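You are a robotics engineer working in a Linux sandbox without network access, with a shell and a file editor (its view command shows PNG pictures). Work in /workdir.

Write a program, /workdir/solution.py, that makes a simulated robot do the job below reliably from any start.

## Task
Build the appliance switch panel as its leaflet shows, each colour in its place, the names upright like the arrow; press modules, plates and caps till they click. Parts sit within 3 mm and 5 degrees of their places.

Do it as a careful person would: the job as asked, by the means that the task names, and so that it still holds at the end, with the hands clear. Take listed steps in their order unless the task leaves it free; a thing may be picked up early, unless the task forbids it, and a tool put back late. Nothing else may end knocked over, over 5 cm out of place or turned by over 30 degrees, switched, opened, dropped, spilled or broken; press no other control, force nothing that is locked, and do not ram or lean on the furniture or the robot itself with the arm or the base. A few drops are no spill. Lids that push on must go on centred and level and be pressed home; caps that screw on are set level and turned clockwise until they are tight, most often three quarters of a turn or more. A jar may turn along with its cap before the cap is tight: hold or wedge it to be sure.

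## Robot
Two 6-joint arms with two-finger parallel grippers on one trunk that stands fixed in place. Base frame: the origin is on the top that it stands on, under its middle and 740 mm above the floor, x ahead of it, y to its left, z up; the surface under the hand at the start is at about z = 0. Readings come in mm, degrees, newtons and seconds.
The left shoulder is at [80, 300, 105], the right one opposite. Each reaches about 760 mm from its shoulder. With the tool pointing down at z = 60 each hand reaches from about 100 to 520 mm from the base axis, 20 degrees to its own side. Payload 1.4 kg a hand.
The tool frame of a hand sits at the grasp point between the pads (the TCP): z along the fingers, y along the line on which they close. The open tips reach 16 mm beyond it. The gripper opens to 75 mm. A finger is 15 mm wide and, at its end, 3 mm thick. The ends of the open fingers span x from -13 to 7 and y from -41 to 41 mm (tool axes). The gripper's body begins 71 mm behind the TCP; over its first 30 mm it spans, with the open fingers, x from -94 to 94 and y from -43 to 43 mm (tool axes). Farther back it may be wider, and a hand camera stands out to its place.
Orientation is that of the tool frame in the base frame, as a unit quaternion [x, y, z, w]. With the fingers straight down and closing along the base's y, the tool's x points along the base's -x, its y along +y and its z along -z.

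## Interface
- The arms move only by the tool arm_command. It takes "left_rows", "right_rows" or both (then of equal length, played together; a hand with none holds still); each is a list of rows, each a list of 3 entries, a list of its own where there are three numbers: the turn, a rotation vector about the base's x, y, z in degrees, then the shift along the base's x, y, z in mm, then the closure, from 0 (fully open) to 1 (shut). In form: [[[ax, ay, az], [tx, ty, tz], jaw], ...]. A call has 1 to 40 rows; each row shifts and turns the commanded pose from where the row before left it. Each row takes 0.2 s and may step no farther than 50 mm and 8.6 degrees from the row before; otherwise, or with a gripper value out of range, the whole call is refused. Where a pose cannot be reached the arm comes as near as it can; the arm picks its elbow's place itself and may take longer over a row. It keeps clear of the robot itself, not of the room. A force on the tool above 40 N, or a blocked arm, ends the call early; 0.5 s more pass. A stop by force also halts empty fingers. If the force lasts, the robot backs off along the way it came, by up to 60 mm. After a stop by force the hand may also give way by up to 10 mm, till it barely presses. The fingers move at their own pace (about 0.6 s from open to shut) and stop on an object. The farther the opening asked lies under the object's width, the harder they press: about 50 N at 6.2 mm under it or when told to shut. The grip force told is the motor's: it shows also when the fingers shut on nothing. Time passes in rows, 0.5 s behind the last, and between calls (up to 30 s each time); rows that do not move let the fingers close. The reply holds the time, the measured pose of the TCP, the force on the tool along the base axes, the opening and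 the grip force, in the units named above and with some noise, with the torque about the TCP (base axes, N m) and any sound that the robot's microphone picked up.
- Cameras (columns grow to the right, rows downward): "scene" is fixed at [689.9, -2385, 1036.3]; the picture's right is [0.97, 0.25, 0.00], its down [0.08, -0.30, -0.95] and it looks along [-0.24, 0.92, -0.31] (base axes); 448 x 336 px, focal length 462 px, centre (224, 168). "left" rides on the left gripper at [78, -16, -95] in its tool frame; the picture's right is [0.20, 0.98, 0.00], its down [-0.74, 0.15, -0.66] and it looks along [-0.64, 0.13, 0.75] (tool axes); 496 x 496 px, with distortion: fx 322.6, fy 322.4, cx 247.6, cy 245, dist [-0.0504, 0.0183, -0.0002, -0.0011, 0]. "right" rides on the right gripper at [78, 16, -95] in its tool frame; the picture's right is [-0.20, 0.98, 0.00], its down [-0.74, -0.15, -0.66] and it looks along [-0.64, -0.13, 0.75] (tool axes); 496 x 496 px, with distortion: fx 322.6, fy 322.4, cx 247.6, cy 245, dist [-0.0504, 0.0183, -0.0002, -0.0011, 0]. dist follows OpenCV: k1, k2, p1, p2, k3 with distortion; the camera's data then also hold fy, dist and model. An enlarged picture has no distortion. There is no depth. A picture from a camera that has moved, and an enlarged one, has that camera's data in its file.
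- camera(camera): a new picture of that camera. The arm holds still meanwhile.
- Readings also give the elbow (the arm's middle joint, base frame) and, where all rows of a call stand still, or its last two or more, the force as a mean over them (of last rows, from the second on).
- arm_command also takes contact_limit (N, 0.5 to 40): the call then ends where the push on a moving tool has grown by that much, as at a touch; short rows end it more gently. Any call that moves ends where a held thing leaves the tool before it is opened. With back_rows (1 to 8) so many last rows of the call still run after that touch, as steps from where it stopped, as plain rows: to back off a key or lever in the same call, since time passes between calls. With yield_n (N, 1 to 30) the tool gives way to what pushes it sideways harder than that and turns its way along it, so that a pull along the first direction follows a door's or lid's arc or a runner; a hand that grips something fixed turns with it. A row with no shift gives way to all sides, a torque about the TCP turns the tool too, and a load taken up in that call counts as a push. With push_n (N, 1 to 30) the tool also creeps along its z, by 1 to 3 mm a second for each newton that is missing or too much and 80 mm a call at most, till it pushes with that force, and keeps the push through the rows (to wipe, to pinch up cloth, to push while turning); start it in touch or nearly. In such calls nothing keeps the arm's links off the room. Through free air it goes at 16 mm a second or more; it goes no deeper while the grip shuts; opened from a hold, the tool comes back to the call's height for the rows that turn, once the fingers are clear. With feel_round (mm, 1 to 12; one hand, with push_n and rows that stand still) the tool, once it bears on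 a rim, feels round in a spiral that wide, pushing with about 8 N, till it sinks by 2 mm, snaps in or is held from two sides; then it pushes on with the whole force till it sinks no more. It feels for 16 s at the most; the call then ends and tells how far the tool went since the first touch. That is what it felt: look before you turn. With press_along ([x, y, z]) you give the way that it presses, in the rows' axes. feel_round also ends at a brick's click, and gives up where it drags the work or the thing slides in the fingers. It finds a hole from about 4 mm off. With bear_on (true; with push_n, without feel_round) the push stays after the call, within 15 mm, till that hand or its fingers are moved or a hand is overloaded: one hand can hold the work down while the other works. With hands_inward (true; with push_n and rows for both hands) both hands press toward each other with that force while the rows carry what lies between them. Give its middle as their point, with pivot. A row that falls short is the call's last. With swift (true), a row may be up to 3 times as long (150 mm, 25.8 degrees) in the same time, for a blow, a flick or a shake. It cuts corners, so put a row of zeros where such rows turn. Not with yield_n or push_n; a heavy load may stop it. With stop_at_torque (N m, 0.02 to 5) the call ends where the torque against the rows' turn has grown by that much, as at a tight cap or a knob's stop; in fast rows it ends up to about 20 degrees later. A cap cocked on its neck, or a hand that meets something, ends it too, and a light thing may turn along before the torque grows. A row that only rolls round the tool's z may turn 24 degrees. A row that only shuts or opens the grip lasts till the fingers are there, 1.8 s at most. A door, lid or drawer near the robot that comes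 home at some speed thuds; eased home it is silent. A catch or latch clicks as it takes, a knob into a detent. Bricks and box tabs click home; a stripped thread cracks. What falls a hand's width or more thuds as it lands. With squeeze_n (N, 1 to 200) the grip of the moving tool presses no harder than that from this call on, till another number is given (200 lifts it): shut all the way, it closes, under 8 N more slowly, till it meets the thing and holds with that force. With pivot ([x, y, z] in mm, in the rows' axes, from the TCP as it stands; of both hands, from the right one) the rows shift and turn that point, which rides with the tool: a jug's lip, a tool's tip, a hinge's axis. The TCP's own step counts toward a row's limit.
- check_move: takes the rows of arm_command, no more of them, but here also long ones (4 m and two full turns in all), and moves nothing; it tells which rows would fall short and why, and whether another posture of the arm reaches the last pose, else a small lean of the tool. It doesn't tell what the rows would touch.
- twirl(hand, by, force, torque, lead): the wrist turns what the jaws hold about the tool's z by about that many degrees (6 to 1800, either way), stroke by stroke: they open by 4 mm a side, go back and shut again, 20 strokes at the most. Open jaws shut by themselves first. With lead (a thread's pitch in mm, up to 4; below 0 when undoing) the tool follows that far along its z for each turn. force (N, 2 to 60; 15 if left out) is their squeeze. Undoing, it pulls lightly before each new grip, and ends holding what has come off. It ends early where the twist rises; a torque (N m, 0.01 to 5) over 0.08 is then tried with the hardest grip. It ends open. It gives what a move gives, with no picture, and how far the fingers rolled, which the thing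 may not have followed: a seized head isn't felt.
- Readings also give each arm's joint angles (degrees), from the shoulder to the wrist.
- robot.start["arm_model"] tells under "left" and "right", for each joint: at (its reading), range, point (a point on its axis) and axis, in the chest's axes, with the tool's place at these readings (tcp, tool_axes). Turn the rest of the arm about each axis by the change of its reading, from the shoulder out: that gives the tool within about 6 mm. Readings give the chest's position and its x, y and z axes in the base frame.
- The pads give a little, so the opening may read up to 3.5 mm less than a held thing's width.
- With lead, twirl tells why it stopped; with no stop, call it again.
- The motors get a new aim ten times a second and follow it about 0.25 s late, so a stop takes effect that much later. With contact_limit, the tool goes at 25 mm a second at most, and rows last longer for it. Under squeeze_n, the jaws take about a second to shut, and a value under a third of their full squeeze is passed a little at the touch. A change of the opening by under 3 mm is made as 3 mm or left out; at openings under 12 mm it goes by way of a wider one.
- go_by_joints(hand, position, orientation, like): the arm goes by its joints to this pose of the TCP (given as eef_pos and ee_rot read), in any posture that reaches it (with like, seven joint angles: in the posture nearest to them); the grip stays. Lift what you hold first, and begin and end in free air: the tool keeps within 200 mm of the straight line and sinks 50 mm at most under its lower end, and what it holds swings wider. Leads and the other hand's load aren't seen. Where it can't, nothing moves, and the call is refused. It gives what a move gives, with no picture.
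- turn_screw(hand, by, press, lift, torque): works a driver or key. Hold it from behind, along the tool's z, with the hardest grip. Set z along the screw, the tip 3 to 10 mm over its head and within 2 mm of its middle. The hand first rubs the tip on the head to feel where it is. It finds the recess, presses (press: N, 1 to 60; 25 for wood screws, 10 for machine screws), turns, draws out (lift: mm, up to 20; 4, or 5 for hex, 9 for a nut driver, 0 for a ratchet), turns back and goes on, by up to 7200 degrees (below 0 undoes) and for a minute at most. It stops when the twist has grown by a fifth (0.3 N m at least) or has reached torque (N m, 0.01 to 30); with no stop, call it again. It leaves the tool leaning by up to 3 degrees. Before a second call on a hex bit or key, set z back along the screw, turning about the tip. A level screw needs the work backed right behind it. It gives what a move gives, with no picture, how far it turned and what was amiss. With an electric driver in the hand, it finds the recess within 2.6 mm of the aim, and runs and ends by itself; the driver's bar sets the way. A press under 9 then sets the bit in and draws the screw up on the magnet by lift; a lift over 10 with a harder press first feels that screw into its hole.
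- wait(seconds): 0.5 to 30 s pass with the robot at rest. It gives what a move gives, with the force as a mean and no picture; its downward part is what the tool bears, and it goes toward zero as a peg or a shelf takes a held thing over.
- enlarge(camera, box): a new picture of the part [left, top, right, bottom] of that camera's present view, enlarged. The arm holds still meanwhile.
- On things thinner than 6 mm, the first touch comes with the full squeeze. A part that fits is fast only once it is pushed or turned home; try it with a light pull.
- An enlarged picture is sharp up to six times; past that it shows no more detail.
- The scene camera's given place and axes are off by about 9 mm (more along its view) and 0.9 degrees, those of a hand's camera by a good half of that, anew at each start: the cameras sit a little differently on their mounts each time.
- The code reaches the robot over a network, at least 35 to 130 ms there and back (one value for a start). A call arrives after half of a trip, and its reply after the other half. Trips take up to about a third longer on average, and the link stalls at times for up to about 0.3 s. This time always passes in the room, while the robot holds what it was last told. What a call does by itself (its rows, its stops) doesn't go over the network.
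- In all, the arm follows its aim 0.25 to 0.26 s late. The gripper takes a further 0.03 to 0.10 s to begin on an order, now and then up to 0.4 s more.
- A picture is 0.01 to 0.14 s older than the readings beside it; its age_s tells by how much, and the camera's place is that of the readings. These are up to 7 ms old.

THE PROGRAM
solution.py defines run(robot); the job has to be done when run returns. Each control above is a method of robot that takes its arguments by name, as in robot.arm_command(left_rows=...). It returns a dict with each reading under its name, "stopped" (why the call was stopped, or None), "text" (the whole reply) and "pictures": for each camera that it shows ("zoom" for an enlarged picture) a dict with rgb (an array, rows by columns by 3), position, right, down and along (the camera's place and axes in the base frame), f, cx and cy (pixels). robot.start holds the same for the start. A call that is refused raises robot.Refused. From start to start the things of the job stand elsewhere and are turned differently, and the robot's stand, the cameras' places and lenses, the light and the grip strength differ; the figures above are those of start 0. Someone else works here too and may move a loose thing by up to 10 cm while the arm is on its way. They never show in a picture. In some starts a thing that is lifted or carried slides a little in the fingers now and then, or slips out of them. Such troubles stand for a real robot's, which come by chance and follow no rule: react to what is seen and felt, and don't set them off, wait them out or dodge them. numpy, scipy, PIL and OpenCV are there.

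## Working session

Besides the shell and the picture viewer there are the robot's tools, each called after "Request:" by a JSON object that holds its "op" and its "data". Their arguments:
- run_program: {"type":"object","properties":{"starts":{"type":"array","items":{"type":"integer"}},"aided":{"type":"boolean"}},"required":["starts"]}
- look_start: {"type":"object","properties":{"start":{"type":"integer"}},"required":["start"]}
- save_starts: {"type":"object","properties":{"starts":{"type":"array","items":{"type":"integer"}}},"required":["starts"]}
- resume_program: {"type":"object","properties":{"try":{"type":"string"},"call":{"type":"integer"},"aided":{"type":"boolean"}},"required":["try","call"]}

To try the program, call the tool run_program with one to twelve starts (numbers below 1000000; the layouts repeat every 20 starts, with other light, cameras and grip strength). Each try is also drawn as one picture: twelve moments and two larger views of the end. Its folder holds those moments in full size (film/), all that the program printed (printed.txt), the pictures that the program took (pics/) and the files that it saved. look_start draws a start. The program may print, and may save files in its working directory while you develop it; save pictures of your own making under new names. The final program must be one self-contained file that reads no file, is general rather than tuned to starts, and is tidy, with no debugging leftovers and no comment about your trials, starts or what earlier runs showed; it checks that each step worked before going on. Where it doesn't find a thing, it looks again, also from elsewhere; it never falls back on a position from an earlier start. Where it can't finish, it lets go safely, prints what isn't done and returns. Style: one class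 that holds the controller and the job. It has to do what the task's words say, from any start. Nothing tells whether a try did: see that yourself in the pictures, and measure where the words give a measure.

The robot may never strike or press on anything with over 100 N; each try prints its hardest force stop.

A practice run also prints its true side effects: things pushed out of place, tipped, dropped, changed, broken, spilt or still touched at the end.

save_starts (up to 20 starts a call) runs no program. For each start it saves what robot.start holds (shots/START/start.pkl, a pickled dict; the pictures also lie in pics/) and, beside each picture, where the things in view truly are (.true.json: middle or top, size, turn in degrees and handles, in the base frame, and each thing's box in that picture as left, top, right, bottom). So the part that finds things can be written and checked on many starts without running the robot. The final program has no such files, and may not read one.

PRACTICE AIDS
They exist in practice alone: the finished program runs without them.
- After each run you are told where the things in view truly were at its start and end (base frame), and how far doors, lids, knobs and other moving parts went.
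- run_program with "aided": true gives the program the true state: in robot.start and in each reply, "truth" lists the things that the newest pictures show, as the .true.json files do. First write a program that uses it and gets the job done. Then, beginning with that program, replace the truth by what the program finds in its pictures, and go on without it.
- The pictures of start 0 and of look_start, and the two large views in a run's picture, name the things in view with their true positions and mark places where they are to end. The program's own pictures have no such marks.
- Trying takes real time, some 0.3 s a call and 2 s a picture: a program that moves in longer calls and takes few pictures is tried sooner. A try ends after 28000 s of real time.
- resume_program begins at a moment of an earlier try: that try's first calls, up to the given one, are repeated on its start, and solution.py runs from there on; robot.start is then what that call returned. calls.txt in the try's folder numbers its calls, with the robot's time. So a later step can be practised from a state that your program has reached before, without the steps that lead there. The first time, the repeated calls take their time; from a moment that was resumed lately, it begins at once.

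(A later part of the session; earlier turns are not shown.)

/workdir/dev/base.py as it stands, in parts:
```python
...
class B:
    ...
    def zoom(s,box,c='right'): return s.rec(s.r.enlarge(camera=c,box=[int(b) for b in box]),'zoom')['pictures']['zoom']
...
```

```bash
cd /workdir/dev; sed -n 272,400p p1_model.py
```

```text
    add_ring(shape, 0, 0, 2.5, FUSE_HIGH)
    shape.corners.append((0, 0, 0))
    return finished(shape)


def cap_shape():
    shape = new_shape(0.7)
    add_post(shape, 0, 0, 7.45, 0, CAP_HIGH - 1)
    for radius, z in ((4.7, 0), (3.5, 0.2), (7.2, 0), (7.5, CAP_HIGH - 1), (6.5, CAP_HIGH)):
        add_ring(shape, 0, 0, radius, z)
    shape.corners.append((0, 0, CAP_HIGH))
    return finished(shape)


def leaflet_shape():
    """The leaflet, leaning back from the middle of its lower edge."""
    shape = new_shape(4.0)
    face = [(-210, 0, 1.5), (210, 0, 1.5), (210, 193, 265), (-210, 193, 265)]
    for k in range(4):
        add_edge(shape, face[k], face[k - 1])
    add_solid(shape, face + [(x, y, 0) for x in (-210, 210) for y in (0, 193)])
    return finished(shape)


def gripper_shape(opening):
    shape = new_shape(1.0)
    for side in (-1, 1):
        def at(x, y, z):
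            return x, side * (opening / 2 + y), z
        for start, end in (((-6, 0, 15.5), (-47.1, 2.4, -30)), ((5, 0.5, 16), (-5, 0.5, 16)),
                           ((6, 3.1, 15), (5.5, 8.2, -11.3)), ((5.5, 8.2, -11.3), (5.5, 19.4, -38)),
                           ((6, 0, 15), (7.6, 2.2, -38)), ((6, 0.3, 16), (6, 2.8, 16))):
            add_edge(shape, at(*start), at(*end))
        knee = [at(x, y, -11.3) for x in (7.5, -31) for y in (0.5, 8.8)]
        add_solid(shape, knee + [at(x, y, 16.6) for x in (6.6, -6.6) for y in (-0.4, 3.6)])
        add_solid(shape, knee + [at(x, y, -64) for x in (9, -80) for y in (2, 32)])
    add_block(shape, -30, 0, 110, 180, -110, -58)
    return finished(shape)


SHAPES = {
    "board": board_shape(),
    "panel": panel_shape(),
    "leaflet": leaflet_shape(),
    "frame": grid_shape(FRAME_HIGH, 32.9, 0, 0.4),
    "plate": grid_shape(PLATE_HIGH, 31.5, PLATE_HIGH - 3, 0.2),
    "switch": module_shape(False),
    "holder": module_shape(True),
    "fuse": fuse_shape(),
    "cap": cap_shape(),
}


def new_thing(kind, place):
    return SimpleNamespace(kind=kind, shape=SHAPES[kind], pose=place, spread=ON_LEVEL, colour=None,
                           on_panel=kind == "panel")


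def lowest(shape, place):
    return carry(place, shape.corners)[:, 2].min()


def grounded(shape, turn):
    """The pose in which a shape, turned so, touches the level z = 0 with its middle over the origin."""
    middle = carry(turn, (shape.corners.min(0) + shape.corners.max(0)) / 2)
    return shift(-middle[0], -middle[1], -lowest(shape, turn)) @ turn


def rests(kind):
    """The poses in which a part may lie at the origin. Tipped over, its top points along -x."""
    return [grounded(SHAPES[kind], spin("y", -tipped) @ spin("z", rolled)) for tipped, rolled in KINDS[kind].rests]


def new_plan(grasp, width, cost):
    """A way to hold a part: the tool's pose in its frame. With a turn, it can be seated so, turned by that."""
    return SimpleNamespace(grasp=grasp, width=width, cost=cost, spare=0, turn=None)


def seating_plans(thing):
    """The ways to hold a part that stands upright."""
    for (yaw, width, low), pitch in itertools.product(KINDS[thing.kind].holds, range(-10, 41, 5)):
        tips = low + FINGER_HALF * abs(np.sin(np.radians(pitch)))
        grasp = shift(z=tips) @ pointing_down(yaw, pitch) @ shift(z=-FINGER_TIP)
        yield new_plan(grasp, width, abs(pitch - 2) - 0.5 * width)


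def moving_plans(thing, rest):
    """The ways to hold a part however it lies. The cost is how far the hand would lean with the part at a rest."""
    handles, floor = KINDS[thing.kind].handles, lowest(thing.shape, thing.pose)
    for (point, axis, turn, width), angle, side in itertools.product(handles, range(0, 360, 2), (0, 180)):
        tool = thing.pose @ shift(*point) @ spin(axis, turn) @ spin("y", angle) @ spin("z", side)
        slant = 180 - lean(tool)
        if slant <= MOST_LEAN and abs(tool[2, 1]) < 0.42 and (angle % 6 == 0 or slant > MOST_LEAN - 2):
            corners = carry(tool, grid((-FINGER_HALF, FINGER_HALF), (-width / 2, width / 2), 4))
            tool = shift(z=max(0.0, floor + 0.4 - corners[:, 2].min())) @ tool @ shift(z=4 - FINGER_TIP)
            grasp = inverse(thing.pose) @ tool
            off_centre = np.linalg.norm(np.subtract(point, handles[0][0]))
            yield new_plan(grasp, width, 180 - lean(rest @ grasp) + 0.5 * off_centre)


def leaflet_steps(order, labels):
    """The slots of each step of the leaflet, in the panel's frame. A fuse or a cap goes by its holder's slot."""
    def slot(kind, x, y, z, colour=None, base=None):
        name = f"{colour + ' ' if colour else ''}{kind} {WINDOWS.index(x) + 1 if x else 1 + (y < 0)}"
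        return SimpleNamespace(name=name, kind=kind, place=shift(x, y, z), base=base, colour=colour,
                               tried=False, thing=None)

    frames = [slot("frame", 0, y, FRAME_SEAT) for y in (SWITCH_ROW, FUSE_ROW)]
    switches = [slot("switch", x, SWITCH_ROW, MODULE_SEAT, colour) for x, colour in zip(WINDOWS, order)]
    holders = [slot("holder", x, FUSE_ROW, MODULE_SEAT) for x in WINDOWS]
    plates = [slot("plate", 0, y, PLATE_SEAT) for y in (SWITCH_ROW, FUSE_ROW)]
    fuses = [slot("fuse", x, FUSE_ROW, FUSE_SEAT, label, holder) for x, holder, label in zip(WINDOWS, holders, labels)]
    caps = [slot("cap", x, FUSE_ROW, CAP_SEAT, None, holder) for x, holder in zip(WINDOWS, holders)]
    return [frames, switches[::-1], holders[::-1], plates, fuses[::-1], caps[::-1]]


def hand_points(opening):
    """Points all over the fingers, the gripper's body and the camera, in the tool's frame."""
    points = [(x, y, z) for x in np.linspace(-94, 94, 12) for y in np.linspace(-43, 43, 5) for z in (-66, -100)]
    for up in (0, 2, 4, 7, 10, 14, 19, 25, 32, 42, 54, 68):
        thick = np.interp(up, (0, 27, 80), (3.1, 8.2, 30))
        points += [(x, side * (opening / 2 + y), FINGER_TIP - up) for side in (-1, 1) for y in (0.05 * up, thick)
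                   for x in np.linspace(-FINGER_HALF - 0.9 * up, FINGER_HALF, 5 + up // 6)]
    return np.array(points)


def distance_to(shape, points):
    """About how near points in a shape's frame come to its solids; below 0 if one is inside."""
    near = points[((points > shape.corners.min(0) - 10) & (points < shape.corners.max(0) + 10)).all(1)]
```

```bash
cd /workdir/dev; cat debug.py; echo ------; cat off.py; echo ------; cat h2.py; echo -----; cat t7.py; echo -----; cat build.sh; cat lg.py; cat ov.py; ls /workdir /workdir/runs 2>/dev/null | tail -40
```

```text
import time,pickle,traceback
np.set_printoptions(precision=2,suppress=True,linewidth=220)
def log(line,quiet=False):
    open('log.txt','a').write(line+'\n')
    if not quiet: print(line[:230])
class Spy:
    n=0;last_move=0;pics=0
    def __init__(s,r): s.r=r
    def __getattr__(s,k):
        f=getattr(s.r,k)
        if k in('start','Refused'): return f
        def g(**a):
            s.n+=1;d=f(**a)
            if k in('arm_command','go_by_joints'): s.last_move=s.n
            if k in('camera','enlarge'): s.pics+=1
            x=[l for l in d['text'].split('\n') if not l.startswith(('left_','right_','chest','clock','right joints allow','stops so far','stopped in'))]
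            if k in('camera','enlarge','check_move'): x=[l for l in x if 'heard' in l]
            if x or d.get('stopped'): log(f"!! {s.n} {k} {d.get('clock')} {d.get('stopped')} {x}",k=='arm_command' and x==['heard: snap'] and not d.get('stopped'))
            return d
        return g
class Dev(PanelBuilder):
    verbose=False
    @property
    def nc(self): return self.robot.n
    @classmethod
    def restore(cls,robot,path):
        b=cls.__new__(cls);d=pickle.load(open('/workdir/runs/'+path,'rb'));b.__dict__.update(d);b.robot=Spy(robot);b.robot.n=int(path.split('state_')[1][:4]);b.reply=robot.start
        b.patch()
        return b
    def patch(b):
        for t in b.things:
            t.shape=SHAPES[t.kind];t.spread=ASKEW if getattr(t,'spread',None)==ASKEW else ON_LEVEL
            if not hasattr(t,'on_panel'): t.on_panel=t.placed or t.kind=='panel'
        b.board,b.panel=[[t for t in b.things if t.kind==k][0] for k in('board','panel')]
        b.search_turns=itertools.cycle((0,-60,30,-90))
        for s in itertools.chain(*b.steps):
            s.tried=getattr(s,'tried',False)
            if s.kind not in('fuse','cap'): s.base=None
        for s in itertools.chain(*b.steps):
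            if s.thing: s.thing.pose=b.goal(s)
    def __init__(self,robot): super().__init__(Spy(robot))
    def note(self,*a,quiet=False):
        log(' '.join(str(round(float(x),2) if isinstance(x,(float,np.floating)) else x) for x in (self.nc,)+a),quiet and not self.verbose)
    def trace(self, attempt, error):
        self.last=(attempt,error,round(self.view.share,2))
    def align(self,*a,**k):
        self.last=();r=super().align(*a,**k);self.note('   align',r,*self.last,quiet=r or a[2]==6);return r
    def look(self,*a,**k):
        r=super().look(*a,**k)
        if self.view.share<0.56: self.note('look',r,self.view.share,quiet=r and self.view.share>0.5);self.overlay('badlook')
        return r
    def state(self,tag,goal):
        t=self.held;r=self.reply;place,share=self.fit_thing(t,(2,2,2,2,2,2),3)
        self.note(tag,t.kind,'off',gap(goal,t.pose),'fit',gap(goal,place),share,'F',r.get('right_mean force'),self.opening,quiet=True)
    def overlay(self,name,view=None,k=2):
        v=view or self.view;im=cv2.resize(v.rgb[...,::-1],None,fx=k,fy=k,interpolation=cv2.INTER_CUBIC)
        for things,c in (([t for t in self.things if t is not self.held],(0,255,0)),([self.held] if self.held else [],(255,0,255))):
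            if things:
                P,_=self.visible_edges(v,things)
                for x,y in ((project(v,carry(inverse(v.camera),P))+.5)*k).astype(int): im[y-1:y+1,x]=c
        cv2.imwrite(f'o{self.nc:04d}_{name}.jpg',im[::-1,::-1],[1,88])
    def nominal(self):
        self.kit=shift(357,-279,0)@spin('z',-45)
        def a(k,p,c=None): t=new_thing(k,p);t.colour=c;self.things.append(t)
        for y in (4,90): a('frame',shift(-285,y,20));a('plate',shift(285,y,20))
        for k in range(4):
            a('holder',shift(-160-60*k,-85,12));a('switch',shift(160+60*k,-85,12),('yellow','blue','red','green')[k])
            a('cap',shift(163.4,-22+43*k,12));a('fuse',shift(*RACK_HOLES[k],15.2),('black','red','red','black')[k])
    def dump(self,name):
        pickle.dump({k:v for k,v in self.__dict__.items() if k not in('robot','reply','view','search_turns')},open(f'state_{self.robot.last_move:04d}_{name}.pkl','wb'))
    def report(self,f):
        t0=time.time()
        try: f()
        except Exception: log(traceback.format_exc(),True);print(traceback.format_exc()[-420:]);self.dump('error')
        log(f"END placed {sum(t.on_panel for t in self.things)-1} calls {self.nc} pics {self.robot.pics} clock {self.reply['clock']} real {time.time()-t0:.0f} cpu {time.process_time():.0f}")
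------
import sys,pickle,glob,types
sys.path.insert(0,'/workdir')
exec(''.join(open('/workdir/dev/'+f).read() for f in ('p1_model.py','p2_arm.py','p3_see.py','p4_find.py','p5_job.py','debug.py')))
def builder(st):
    r=types.SimpleNamespace(start=pickle.load(open(f'/workdir/shots/{st%20}/start.pkl','rb')))
    b=Dev(r);b.nominal();return b
def view_of(d,bal=1.):
    v=make_view(dict(rgb=d['rgb'],f=d['focal'][0],fy=d['focal'][1],cx=d['centre'][0]+.5,cy=d['centre'][1]+.5,right=d['read'][:3,0],down=d['read'][:3,1],along=d['read'][:3,2],position=d['read'][:3,3]),bal)
    v.camera=d['camera'];return v
import json
def load(f,bal=1.):
    d=json.load(open(f[:-3]+'json'));d['rgb']=cv2.imread(f)[...,::-1].copy();return make_view(d,bal)
def saved(run,n):
    f=sorted(glob.glob(f'/workdir/runs/{run}*/v{n:04d}*.pkl'))[0];d=pickle.load(open(f,'rb'))
    b=builder(0);b.view=view_of(d,d['bal']);b.mount=d['mount'];b.kit=d['kit'];b.balance=d['bal']
    b.reply=dict(b.reply,right_gripper_width=d['opening'])
    b.things=[new_thing(k,p) for k,p,_ in d['things']]
    for t,e in zip(b.things,d['things']): t.on_panel=e[2]
    b.board,b.panel=[[t for t in b.things if t.kind==k][0] for k in('board','panel')]
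    return b
------
from off import *
import time,os
os.chdir('/tmp');os.system('rm -f /tmp/o0000*')
for run,n in (('027_start300',493),('027_start300',468),('027_start301',795)):
    b=saved(run,n);t0=time.time()
    fits=[]
    for p in b.likely_poses('leaflet',[[spin('z',y) for y in np.arange(-12,12.1,1.5)]],(0,160),160,4,6):
        t=new_thing('leaflet',p);fits.append(b.fit_thing(t,ON_LEVEL,6));print(to_twist(fits[-1][0]).round(1),round(fits[-1][1],2))
    print(time.time()-t0)
    t.pose=max(fits,key=lambda f:f[1])[0];b.things.append(t);b.overlay(f'l{n}')
ims=[cv2.resize(cv2.imread(f),(640,640)) for f in sorted(glob.glob('/tmp/o0000_l*.jpg'))];cv2.imwrite('/tmp/m.png',np.hstack(ims))
-----
import os
class Drop(Dev):
    drops={}
    def arrive(self,slot,turn):
        d=self.drops.pop(slot.name,None)
        if d is None: return super().arrive(slot,turn)
        h,dx,dy,ax,ang=d
        self.straight(shift(z=16)@self.tool,4.)
        self.straight(shift(z=h-16)@self.tool,25.)
        if ang or dx or dy:
            t=shift(dx,dy,0)@self.tool@shift(z=16)@spin(ax,ang)@shift(z=-16)
            self.straight(t)
        t=self.held;self.held=None;self.set_opening(self.opening+14);self.play([self.joints]*5);self.held=t
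        raise LookupError
    def overlay(self,name,view=None,k=2):
        super().overlay(name,view,k)
        if name in('found','search'):
            v=self.view
            if self.steps and self.steps[0][0].thing: pickle.dump(dict(rgb=v.rgb,focal=v.focal,centre=v.centre,read=v.read,camera=v.camera,bal=self.balance,mount=self.mount,kit=self.kit,opening=self.opening,things=[(t.kind,t.pose,t.on_panel) for t in self.things]),open(f'v{self.nc:04d}_{name}.pkl','wb'))
    def go(self,names):
        self.prepare()
        for slot in itertools.chain(*self.steps):
            if slot.name in names:
                try: self.fill(slot)
                except RuntimeError as e:
                    self.note('FAILED',e);self.withdraw()
        self.look_at((0,0));self.overlay('end')
def run(robot):
    b=Drop(robot);n=int(os.getcwd().split('start')[-1].split('/')[0])%4 if 'start' in os.getcwd() else 0
    print(os.getcwd())
    b.drops={0:{'blue switch 4':(50,0,0,'y',0),'holder 4':(50,0,0,'y',0),'black fuse 4':(50,0,0,'y',0),'cap 4':(50,0,0,'y',0)},
             1:{'blue switch 4':(60,0,-10,'y',48),'black fuse 4':(50,25,0,'y',20),'cap 4':(50,0,0,'y',50)},
             2:{'holder 4':(70,0,0,'x',50),'black fuse 4':(50,-25,0,'x',20),'cap 4':(90,-10,-30,'x',55)},
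             3:{'frame 2':(70,25,0,'y',15),'holder 4':(70,0,0,'y',55),'black fuse 4':(90,90,0,'y',10)}}[n]
    b.report(lambda:b.go(['frame 1','frame 2','blue switch 4','holder 4','black fuse 4','cap 4']))
-----
#!/bin/bash
cd /workdir/dev
if [ -z "$1" ]; then cat p1_model.py p2_arm.py p3_see.py p4_find.py p5_job.py > ../solution.py
else cat p1_model.py p2_arm.py p3_see.py p4_find.py p5_job.py debug.py $1 > ../solution.py; fi
python3 -c "import ast;ast.parse(open('/workdir/solution.py').read())"
import sys,glob,re
run=sorted(glob.glob(f'/workdir/runs/{sys.argv[1]}*'))[0];a,b=int(sys.argv[2]),int(sys.argv[3]);skip=sys.argv[4] if len(sys.argv)>4 else 'nudge|seen|inspect'
for l in open(run+'/log.txt'):
    m=re.match(r'(?:!! )?(\d+) ',l)
    if m and a<=int(m[1])<=b and not re.search(skip,l): print(re.sub(r' +',' ',l.rstrip())[:200])
import sys,glob,cv2,numpy as np
run=sorted(glob.glob(f'/workdir/runs/{sys.argv[1]}*'))[0]
fs=[sorted(glob.glob(f'{run}/o{int(n):04d}*'))[0] for n in sys.argv[2].split(',')]
cols=int(sys.argv[3]) if len(sys.argv)>3 else 3
S=int(sys.argv[4]) if len(sys.argv)>4 else 600
ims=[]
for f in fs:
    im=cv2.imread(f)
    if len(sys.argv)>5:
        a=[int(x) for x in sys.argv[5].split(',')];im=im[a[1]:a[3],a[0]:a[2]]
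    im=cv2.resize(im,(S,S*im.shape[0]//im.shape[1]),interpolation=cv2.INTER_AREA);cv2.putText(im,f.split('/')[-1][1:-4],(5,20),0,.7,(0,255,255),2);ims.append(im)
while len(ims)%cols: ims.append(ims[0]*0)
cv2.imwrite('/tmp/m.png',np.vstack([np.hstack(ims[i:i+cols]) for i in range(0,len(ims),cols)]))
007_start0
008_start2
009_start14
010_start14
011_start14
012_start21
012_start26
012_start32
013_start14
014_start14
015_start14
016_start14
017_start14
018_start14
019_start14
020_start14
021_start101
021_start107
021_start113
021_start118
021_start123
021_start136
022_start200
022_start203
022_start207
023_start200
024_start200
025_start200
026_start200
026_start203
026_start207
026_start209
026_start211
026_start214
026_start216
026_start219
027_start300
027_start301
027_start302
027_start303
```

```bash
cd /workdir/runs; grep -h "inspect fuse" 027*/log.txt | sed 's/  */ /g' | awk 'NR%2==0' | head -40; grep -h "inspect cap" 027*/log.txt | sed 's/  */ /g' | head -30; ls 027_start300/v*; ls 027_start301/v* | tr '\n' ' '
```

```text
44 inspect fuse [-165. 63. 15. 0. 0. 0.] red [168. 67. 49.] 1.06
46 inspect fuse [-165. -9. 15. 0. 0. 0.] wood [68. 58. 51.] 0.82
523 inspect fuse [ 44. 103. 16. -0. -90. -0.] grey [ 99. 108. 124.] 1.25
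41 inspect fuse [-165. 100. 15. 0. 0. 0.] wood [64. 57. 48.] 0.65
43 inspect fuse [-165. 27. 15. 0. 0. 0.] red [160. 68. 52.] 0.86
447 inspect fuse [183. 237. 3. 37. -84. 37.] grey [153. 154. 151.] 1.71
41 inspect fuse [-165. 100. 15. 0. 0. 0.] wood [68. 58. 49.] 0.96
43 inspect fuse [-165. 64. 15. 0. 0. 0.] red [165. 63. 44.] 1.17
40 inspect fuse [-165. 27. 15. 0. 0. 0.] red [146. 61. 47.] 0.92
42 inspect fuse [-165. 100. 15. 0. 0. 0.] wood [67. 63. 51.] 0.84
420 inspect fuse [-204. 199. 3. -9. -90. -9.] grey [91. 89. 89.] 1.06
17 inspect cap [163. -22. 12. 0. 0. -65.] wood [41. 30. 25.] 0.34
18 inspect cap [163. 21. 12. 0. 0. -65.] wood [40. 33. 27.] 0.38
19 inspect cap [162. 107. 12. -0. -0. -65.] grey [51. 41. 38.] 0.47
21 inspect cap [162. 64. 12. -0. 0. -65.] grey [43. 36. 32.] 0.41
34 inspect cap [162. 21. 12. -0. 0. -57.] wood [46. 36. 32.] 0.43
60 inspect cap [163. 21. 12. 0. -0. -42.] wood [48. 40. 36.] 0.51
61 inspect cap [163. -22. 12. 0. -0. -42.] wood [38. 32. 28.] 0.41
62 inspect cap [153. 100. 20. -0. 0. -42.] grey [48. 44. 40.] 0.53
80 inspect cap [ 155. -25. 19. -115. -23. -115.] grey [75. 72. 66.] 0.82
619 inspect cap [162. 21. 28. 72. 165. -0.] wood [36. 27. 22.] 0.35
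620 inspect cap [156. 68. 41. 70. 161. 0.] wood [55. 43. 38.] 0.54
627 inspect cap [162. 21. 28. 72. 165. -0.] wood [45. 35. 29.] 0.39
628 inspect cap [170. 115. 28. 72. 165. 0.] grey [55. 50. 46.] 0.55
629 inspect cap [153. 63. 41. 71. 162. 5.] wood [51. 39. 35.] 0.44
630 inspect cap [281. 79. 19. 64. -72. 64.] wood [73. 54. 41.] 0.59
634 inspect cap [309. 80. 19. 64. -73. 64.] wood [72. 52. 40.] 0.6
644 inspect cap [162. 20. 28. 68. 167. 0.] wood [50. 37. 32.] 0.45
646 inspect cap [ 160. 108. 42. -68. -167. 0.] grey [59. 50. 45.] 0.63
17 inspect cap [163. 21. 12. 0. -0. -65.] grey [36. 30. 27.] 0.42
18 inspect cap [163. 64. 12. 0. 0. -65.] wood [45. 39. 34.] 0.54
19 inspect cap [162. -22. 12. -0. -0. -65.] wood [59. 47. 37.] 0.62
23 inspect cap [162. 106. 12. -0. -0. -65.] grey [44. 39. 34.] 0.53
30 inspect cap [162. 63. 12. 0. 0. -57.] wood [58. 48. 41.] 0.63
57 inspect cap [163. 64. 12. 0. -0. -42.] grey [43. 38. 34.] 0.48
83 inspect cap [ 156. -26. 19. -110. -30. -110.] grey [67. 67. 68.] 0.89
555 inspect cap [158. -17. 42. 82. 155. -0.] wood [64. 54. 44.] 0.69
570 inspect cap [154. -21. 41. 83. 155. -0.] wood [53. 42. 34.] 0.6
574 inspect cap [276. 3. 27. 66. -71. 66.] wood [72. 57. 47.] 0.9
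575 inspect cap [269. 3. 33. 66. -71. 66.] grey [85. 76. 70.] 0.98
594 inspect cap [135. 93. 28. 73. 165. 0.] wood [52. 40. 34.] 0.52
027_start300/v0198_search.pkl
027_start300/v0199_found.pkl
027_start300/v0200_found.pkl
027_start300/v0253_search.pkl
027_start300/v0254_found.pkl
027_start300/v0298_search.pkl
027_start300/v0299_found.pkl
027_start300/v0383_search.pkl
027_start300/v0384_found.pkl
027_start300/v0468_search.pkl
027_start300/v0481_search.pkl
027_start300/v0488_search.pkl
027_start300/v0493_search.pkl
027_start300/v0495_found.pkl
027_start300/v0513_search.pkl
027_start300/v0522_search.pkl
027_start300/v0523_found.pkl
027_start300/v0618_search.pkl
027_start300/v0626_search.pkl
027_start300/v0628_found.pkl
027_start300/v0643_search.pkl
027_start300/v0646_found.pkl
027_start301/v0195_search.pkl 027_start301/v0196_found.pkl 027_start301/v0197_found.pkl 027_start301/v0253_search.pkl 027_start301/v0254_found.pkl 027_start301/v0304_search.pkl 027_start301/v0305_found.pkl 027_start301/v0431_search.pkl 027_start301/v0432_found.pkl 027_start301/v0446_search.pkl 027_start301/v0447_found.pkl 027_start301/v0460_search.pkl 027_start301/v0466_search.pkl 027_start301/v0472_search.pkl 027_start301/v0473_found.pkl 027_start301/v0554_search.pkl 027_start301/v0569_search.pkl 027_start301/v0575_found.pkl 027_start301/v0593_search.pkl 027_start301/v0607_search.pkl 027_start301/v0610_found.pkl 027_start301/v0664_search.pkl 027_start301/v0675_search.pkl 027_start301/v0688_search.pkl 027_start301/v0690_found.pkl 027_start301/v0745_search.pkl 027_start301/v0746_found.pkl 027_start301/v0795_search.pkl 027_start301/v0796_found.pkl 027_start301/v0811_search.pkl 027_start301/v0812_found.pkl 027_start301/v0864_search.pkl 027_start301/v0866_found.pkl 027_start301/v0918_search.pkl 027_start301/v0920_found.pkl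 027_start301/v0935_search.pkl 027_start301/v0944_search.pkl 027_start301/v0958_search.pkl 027_start301/v0971_search.pkl 027_start301/v0974_found.pkl 027_start301/v0989_search.pkl 027_start301/v1004_search.pkl 027_start301/v1006_found.pkl 
```

```bash
cd /workdir/runs; ls 027_start303/pics | sed -n '1,400p' | grep zoom | grep png | tr '\n' ' ' | cut -c1-900; echo; grep -n "fuse" 027_start303/log.txt | grep -v nudge | sed 's/  */ /g' | tail -25 | cut -c1-160; grep -n "fuse" 027_start301/log.txt | grep -v nudge | sed 's/  */ /g' | sed -n '12,40p' | cut -c1-160
```

```text
014_zoom.png 020_zoom.png 022_zoom.png 023_zoom.png 024_zoom.png 025_zoom.png 026_zoom.png 027_zoom.png 028_zoom.png 029_zoom.png 030_zoom.png 036_zoom.png 037_zoom.png 039_zoom.png 040_zoom.png 046_zoom.png 048_zoom.png 049_zoom.png 050_zoom.png 051_zoom.png 056_zoom.png 058_zoom.png 059_zoom.png 060_zoom.png 061_zoom.png 067_zoom.png 088_zoom.png 094_zoom.png 096_zoom.png 101_zoom.png 107_zoom.png 109_zoom.png 110_zoom.png 111_zoom.png 112_zoom.png 113_zoom.png 114_zoom.png 115_zoom.png 120_zoom.png 122_zoom.png 207_zoom.png 227_zoom.png 290_zoom.png 297_zoom.png 300_zoom.png 309_zoom.png 325_zoom.png 346_zoom.png 363_zoom.png 369_zoom.png 385_zoom.png 392_zoom.png 395_zoom.png 404_zoom.png 418_zoom.png 425_zoom.png 428_zoom.png 431_zoom.png 436_zoom.png 452_zoom.png 453_zoom.png 454_zoom.png 459_zoom.png 461_zoom.png 466_zoom.png 469_zoom.png 472_zoom.png 479_zoom.png 485_zoom.png 486

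86:43 inspect fuse [-165. -9. 15. 0. 0. 0.] grey [66. 61. 53.] 0.81
87:43 found fuse black [-165. -9. 15. 0. 0. 0.] False
157:104 kit ['blue switch 4', 'green switch 3', 'yellow switch 2', 'red switch 1', 'black fuse 4', 'red fuse 3', 'black fuse 2', 'red fuse 1'] []
315:381 part black fuse 4 [-165. 100. 15. 0. 0. 0.] [165. 100. -49. -0. 0. -60.] 6.2 16 0
316:386 refit fuse [-0.17 -0.38 0. -0. 0. -0. ] 0.87
317:389 refit fuse [ 0.16 -0.04 0. 0. 0. -0. ] 0.92
319:392 refit fuse [0.03 0.04 0. 0. 0. 0. ] 0.89
323:402 SLIPPED black fuse 4 [-71. 101. 98.]
324:402 AGAIN black fuse 4 [array([-71., 101., 98.])]
329:411 seen fuse [ 67. 259. 3. 47. -81. 47.] 0.55 False
330:411 seen fuse [ 42. 259. 3. 111. -30. 110.] 0.53 True
331:412 refit fuse [ 0.07 -2.47 -0. 0. 0. 0. ] 0.14
332:413 refit fuse [-2.43 -2.19 -0. 0. -0. 0.02] 0.36
333:414 refit fuse [-0.67 -0.61 -0.53 0.42 0.73 -0.09] 0.35
334:418 seen fuse [-205. 201. 3. -9. -90. -9.] 0.58 False
335:419 refit fuse [ 2.3 -2.57 -0. 0. 0. 0. ] 0.1
336:420 refit fuse [ 0.49 -1.09 -0. -0. -0. -0.52] 0.6
337:420 inspect fuse [-204. 199. 3. -9. -90. -9.] grey [91. 89. 89.] 1.06
338:420 found fuse black [-204. 199. 3. -9. -90. -9.] False
339:421 part black fuse 4 [-165. -9. 15. 0. 0. 0.] [165. -9. -49. -0. 0. -60.] 6.2 16 0
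340:425 refit fuse [ 0.02 -0.17 0. -0. 0. -0. ] 0.87
341:428 refit fuse [ 0.12 0.05 0. 0. 0. -0. ] 0.89
343:431 refit fuse [-0. -0.15 0. -0. 0. -0. ] 0.88
356:457 sunk fuse off [-0.2 -0.49 8.46 -1.38 1.28 -0.13] fit [-0.37 -0.37 8.45 -1.29 1.5 -0.13] 0.62 F None 5.1
357:465 sits black fuse 4 [-0.25 -0.12 0. -0. 0. 0. ] 0.86
93:43 found fuse red [-165. 27. 15. 0. 0. 0.] False
135:83 kit ['blue switch 4', 'green switch 3', 'yellow switch 2', 'red switch 1', 'black fuse 4', 'red fuse 3', 'black fuse 2', 'red fuse 1'] []
301:398 part black fuse 4 [-165. 100. 15. 0. 0. 0.] [165. 100. -49. -0. 0. -60.] 6.2 16 0
302:403 refit fuse [-0.02 -0.44 0. -0. 0. -0.01] 0.88
303:406 refit fuse [ 0.06 0.05 0. 0. 0. -0. ] 0.93
305:409 refit fuse [ 0.03 0.03 0. 0. 0. -0. ] 0.89
310:421 SLIPPED black fuse 4 [-141. 96. 53.]
311:421 AGAIN black fuse 4 [array([-141., 96., 53.])]
313:431 seen fuse [-62. 247. 3. 117. -20. 117.] 0.5 False
314:431 seen fuse [ 43. 89. 37. -0. -90. -0.] 0.57 False
315:431 seen fuse [-17. 89. 37. -0. -90. -0.] 0.53 False
316:431 seen fuse [ 25. 89. 37. -0. -90. -0.] 0.63 False
317:431 seen fuse [ -7. 89. 37. -0. -90. -0.] 0.57 False
318:432 refit fuse [-3.52 -1.46 -0. 0. -0. 0.19] 0.65
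319:432 inspect fuse [ 22. 88. 37. -0. -90. -0.] blue [ 66. 93. 126.] 1.25
320:432 found fuse black [ 22. 88. 37. -0. -90. -0.] False
321:433 part black fuse 4 [ 22. 88. 37. -0. -90. -0.] [ 5. 88. -51. 0. -38. 0.] 6.2 4 300
322:437 refit fuse [ 2.8 5.27 0. 0. 0. -0.09] 0.35
323:437 AGAIN black fuse 4 [array([22., 88., 37.])]
328:446 seen fuse [183. 238. 3. 36. -85. 36.] 0.67 False
329:446 seen fuse [125. 240. 3. 42. -83. 42.] 0.62 False
330:446 seen fuse [ 27. 59. 85. -4. -0. -35.] 0.53 True
331:447 refit fuse [-0.75 -0.96 -0. 0. -0. 1.31] 0.58
332:447 inspect fuse [183. 237. 3. 37. -84. 37.] grey [153. 154. 151.] 1.71
333:447 found fuse black [183. 237. 3. 37. -84. 37.] False
334:448 part black fuse 4 [183. 237. 3. 37. -84. 37.] [-165. 217. -17. -15. -34. -46.] 6.2 16 300
336:451 look by fuse 0.24
337:451 AGAIN black fuse 4 [array([183., 237., 3.])]
339:460 seen fuse [ 90. 282. 3. 0. -90. 0.] 0.5 False
```

```bash
cd /workdir/runs/027_start303; python3 -c "
import cv2,glob,numpy as np
fs=sorted(glob.glob('pics/*zoom.png'))
sel=[f for f in fs if int(f[5:8]) in (46,48,49,50,51,22,23,24,25,26,27,28)]
ims=[cv2.resize(cv2.imread(f),(250,250)) for f in sel]
for im,f in zip(ims,sel): cv2.putText(im,f[5:8],(5,20),0,.6,(0,255,255),2)
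while len(ims)%6: ims.append(ims[0]*0)
cv2.imwrite('/tmp/m.png',np.vstack([np.hstack(ims[i:i+6]) for i in range(0,len(ims),6)]))
"
```

```text
(no output)
```

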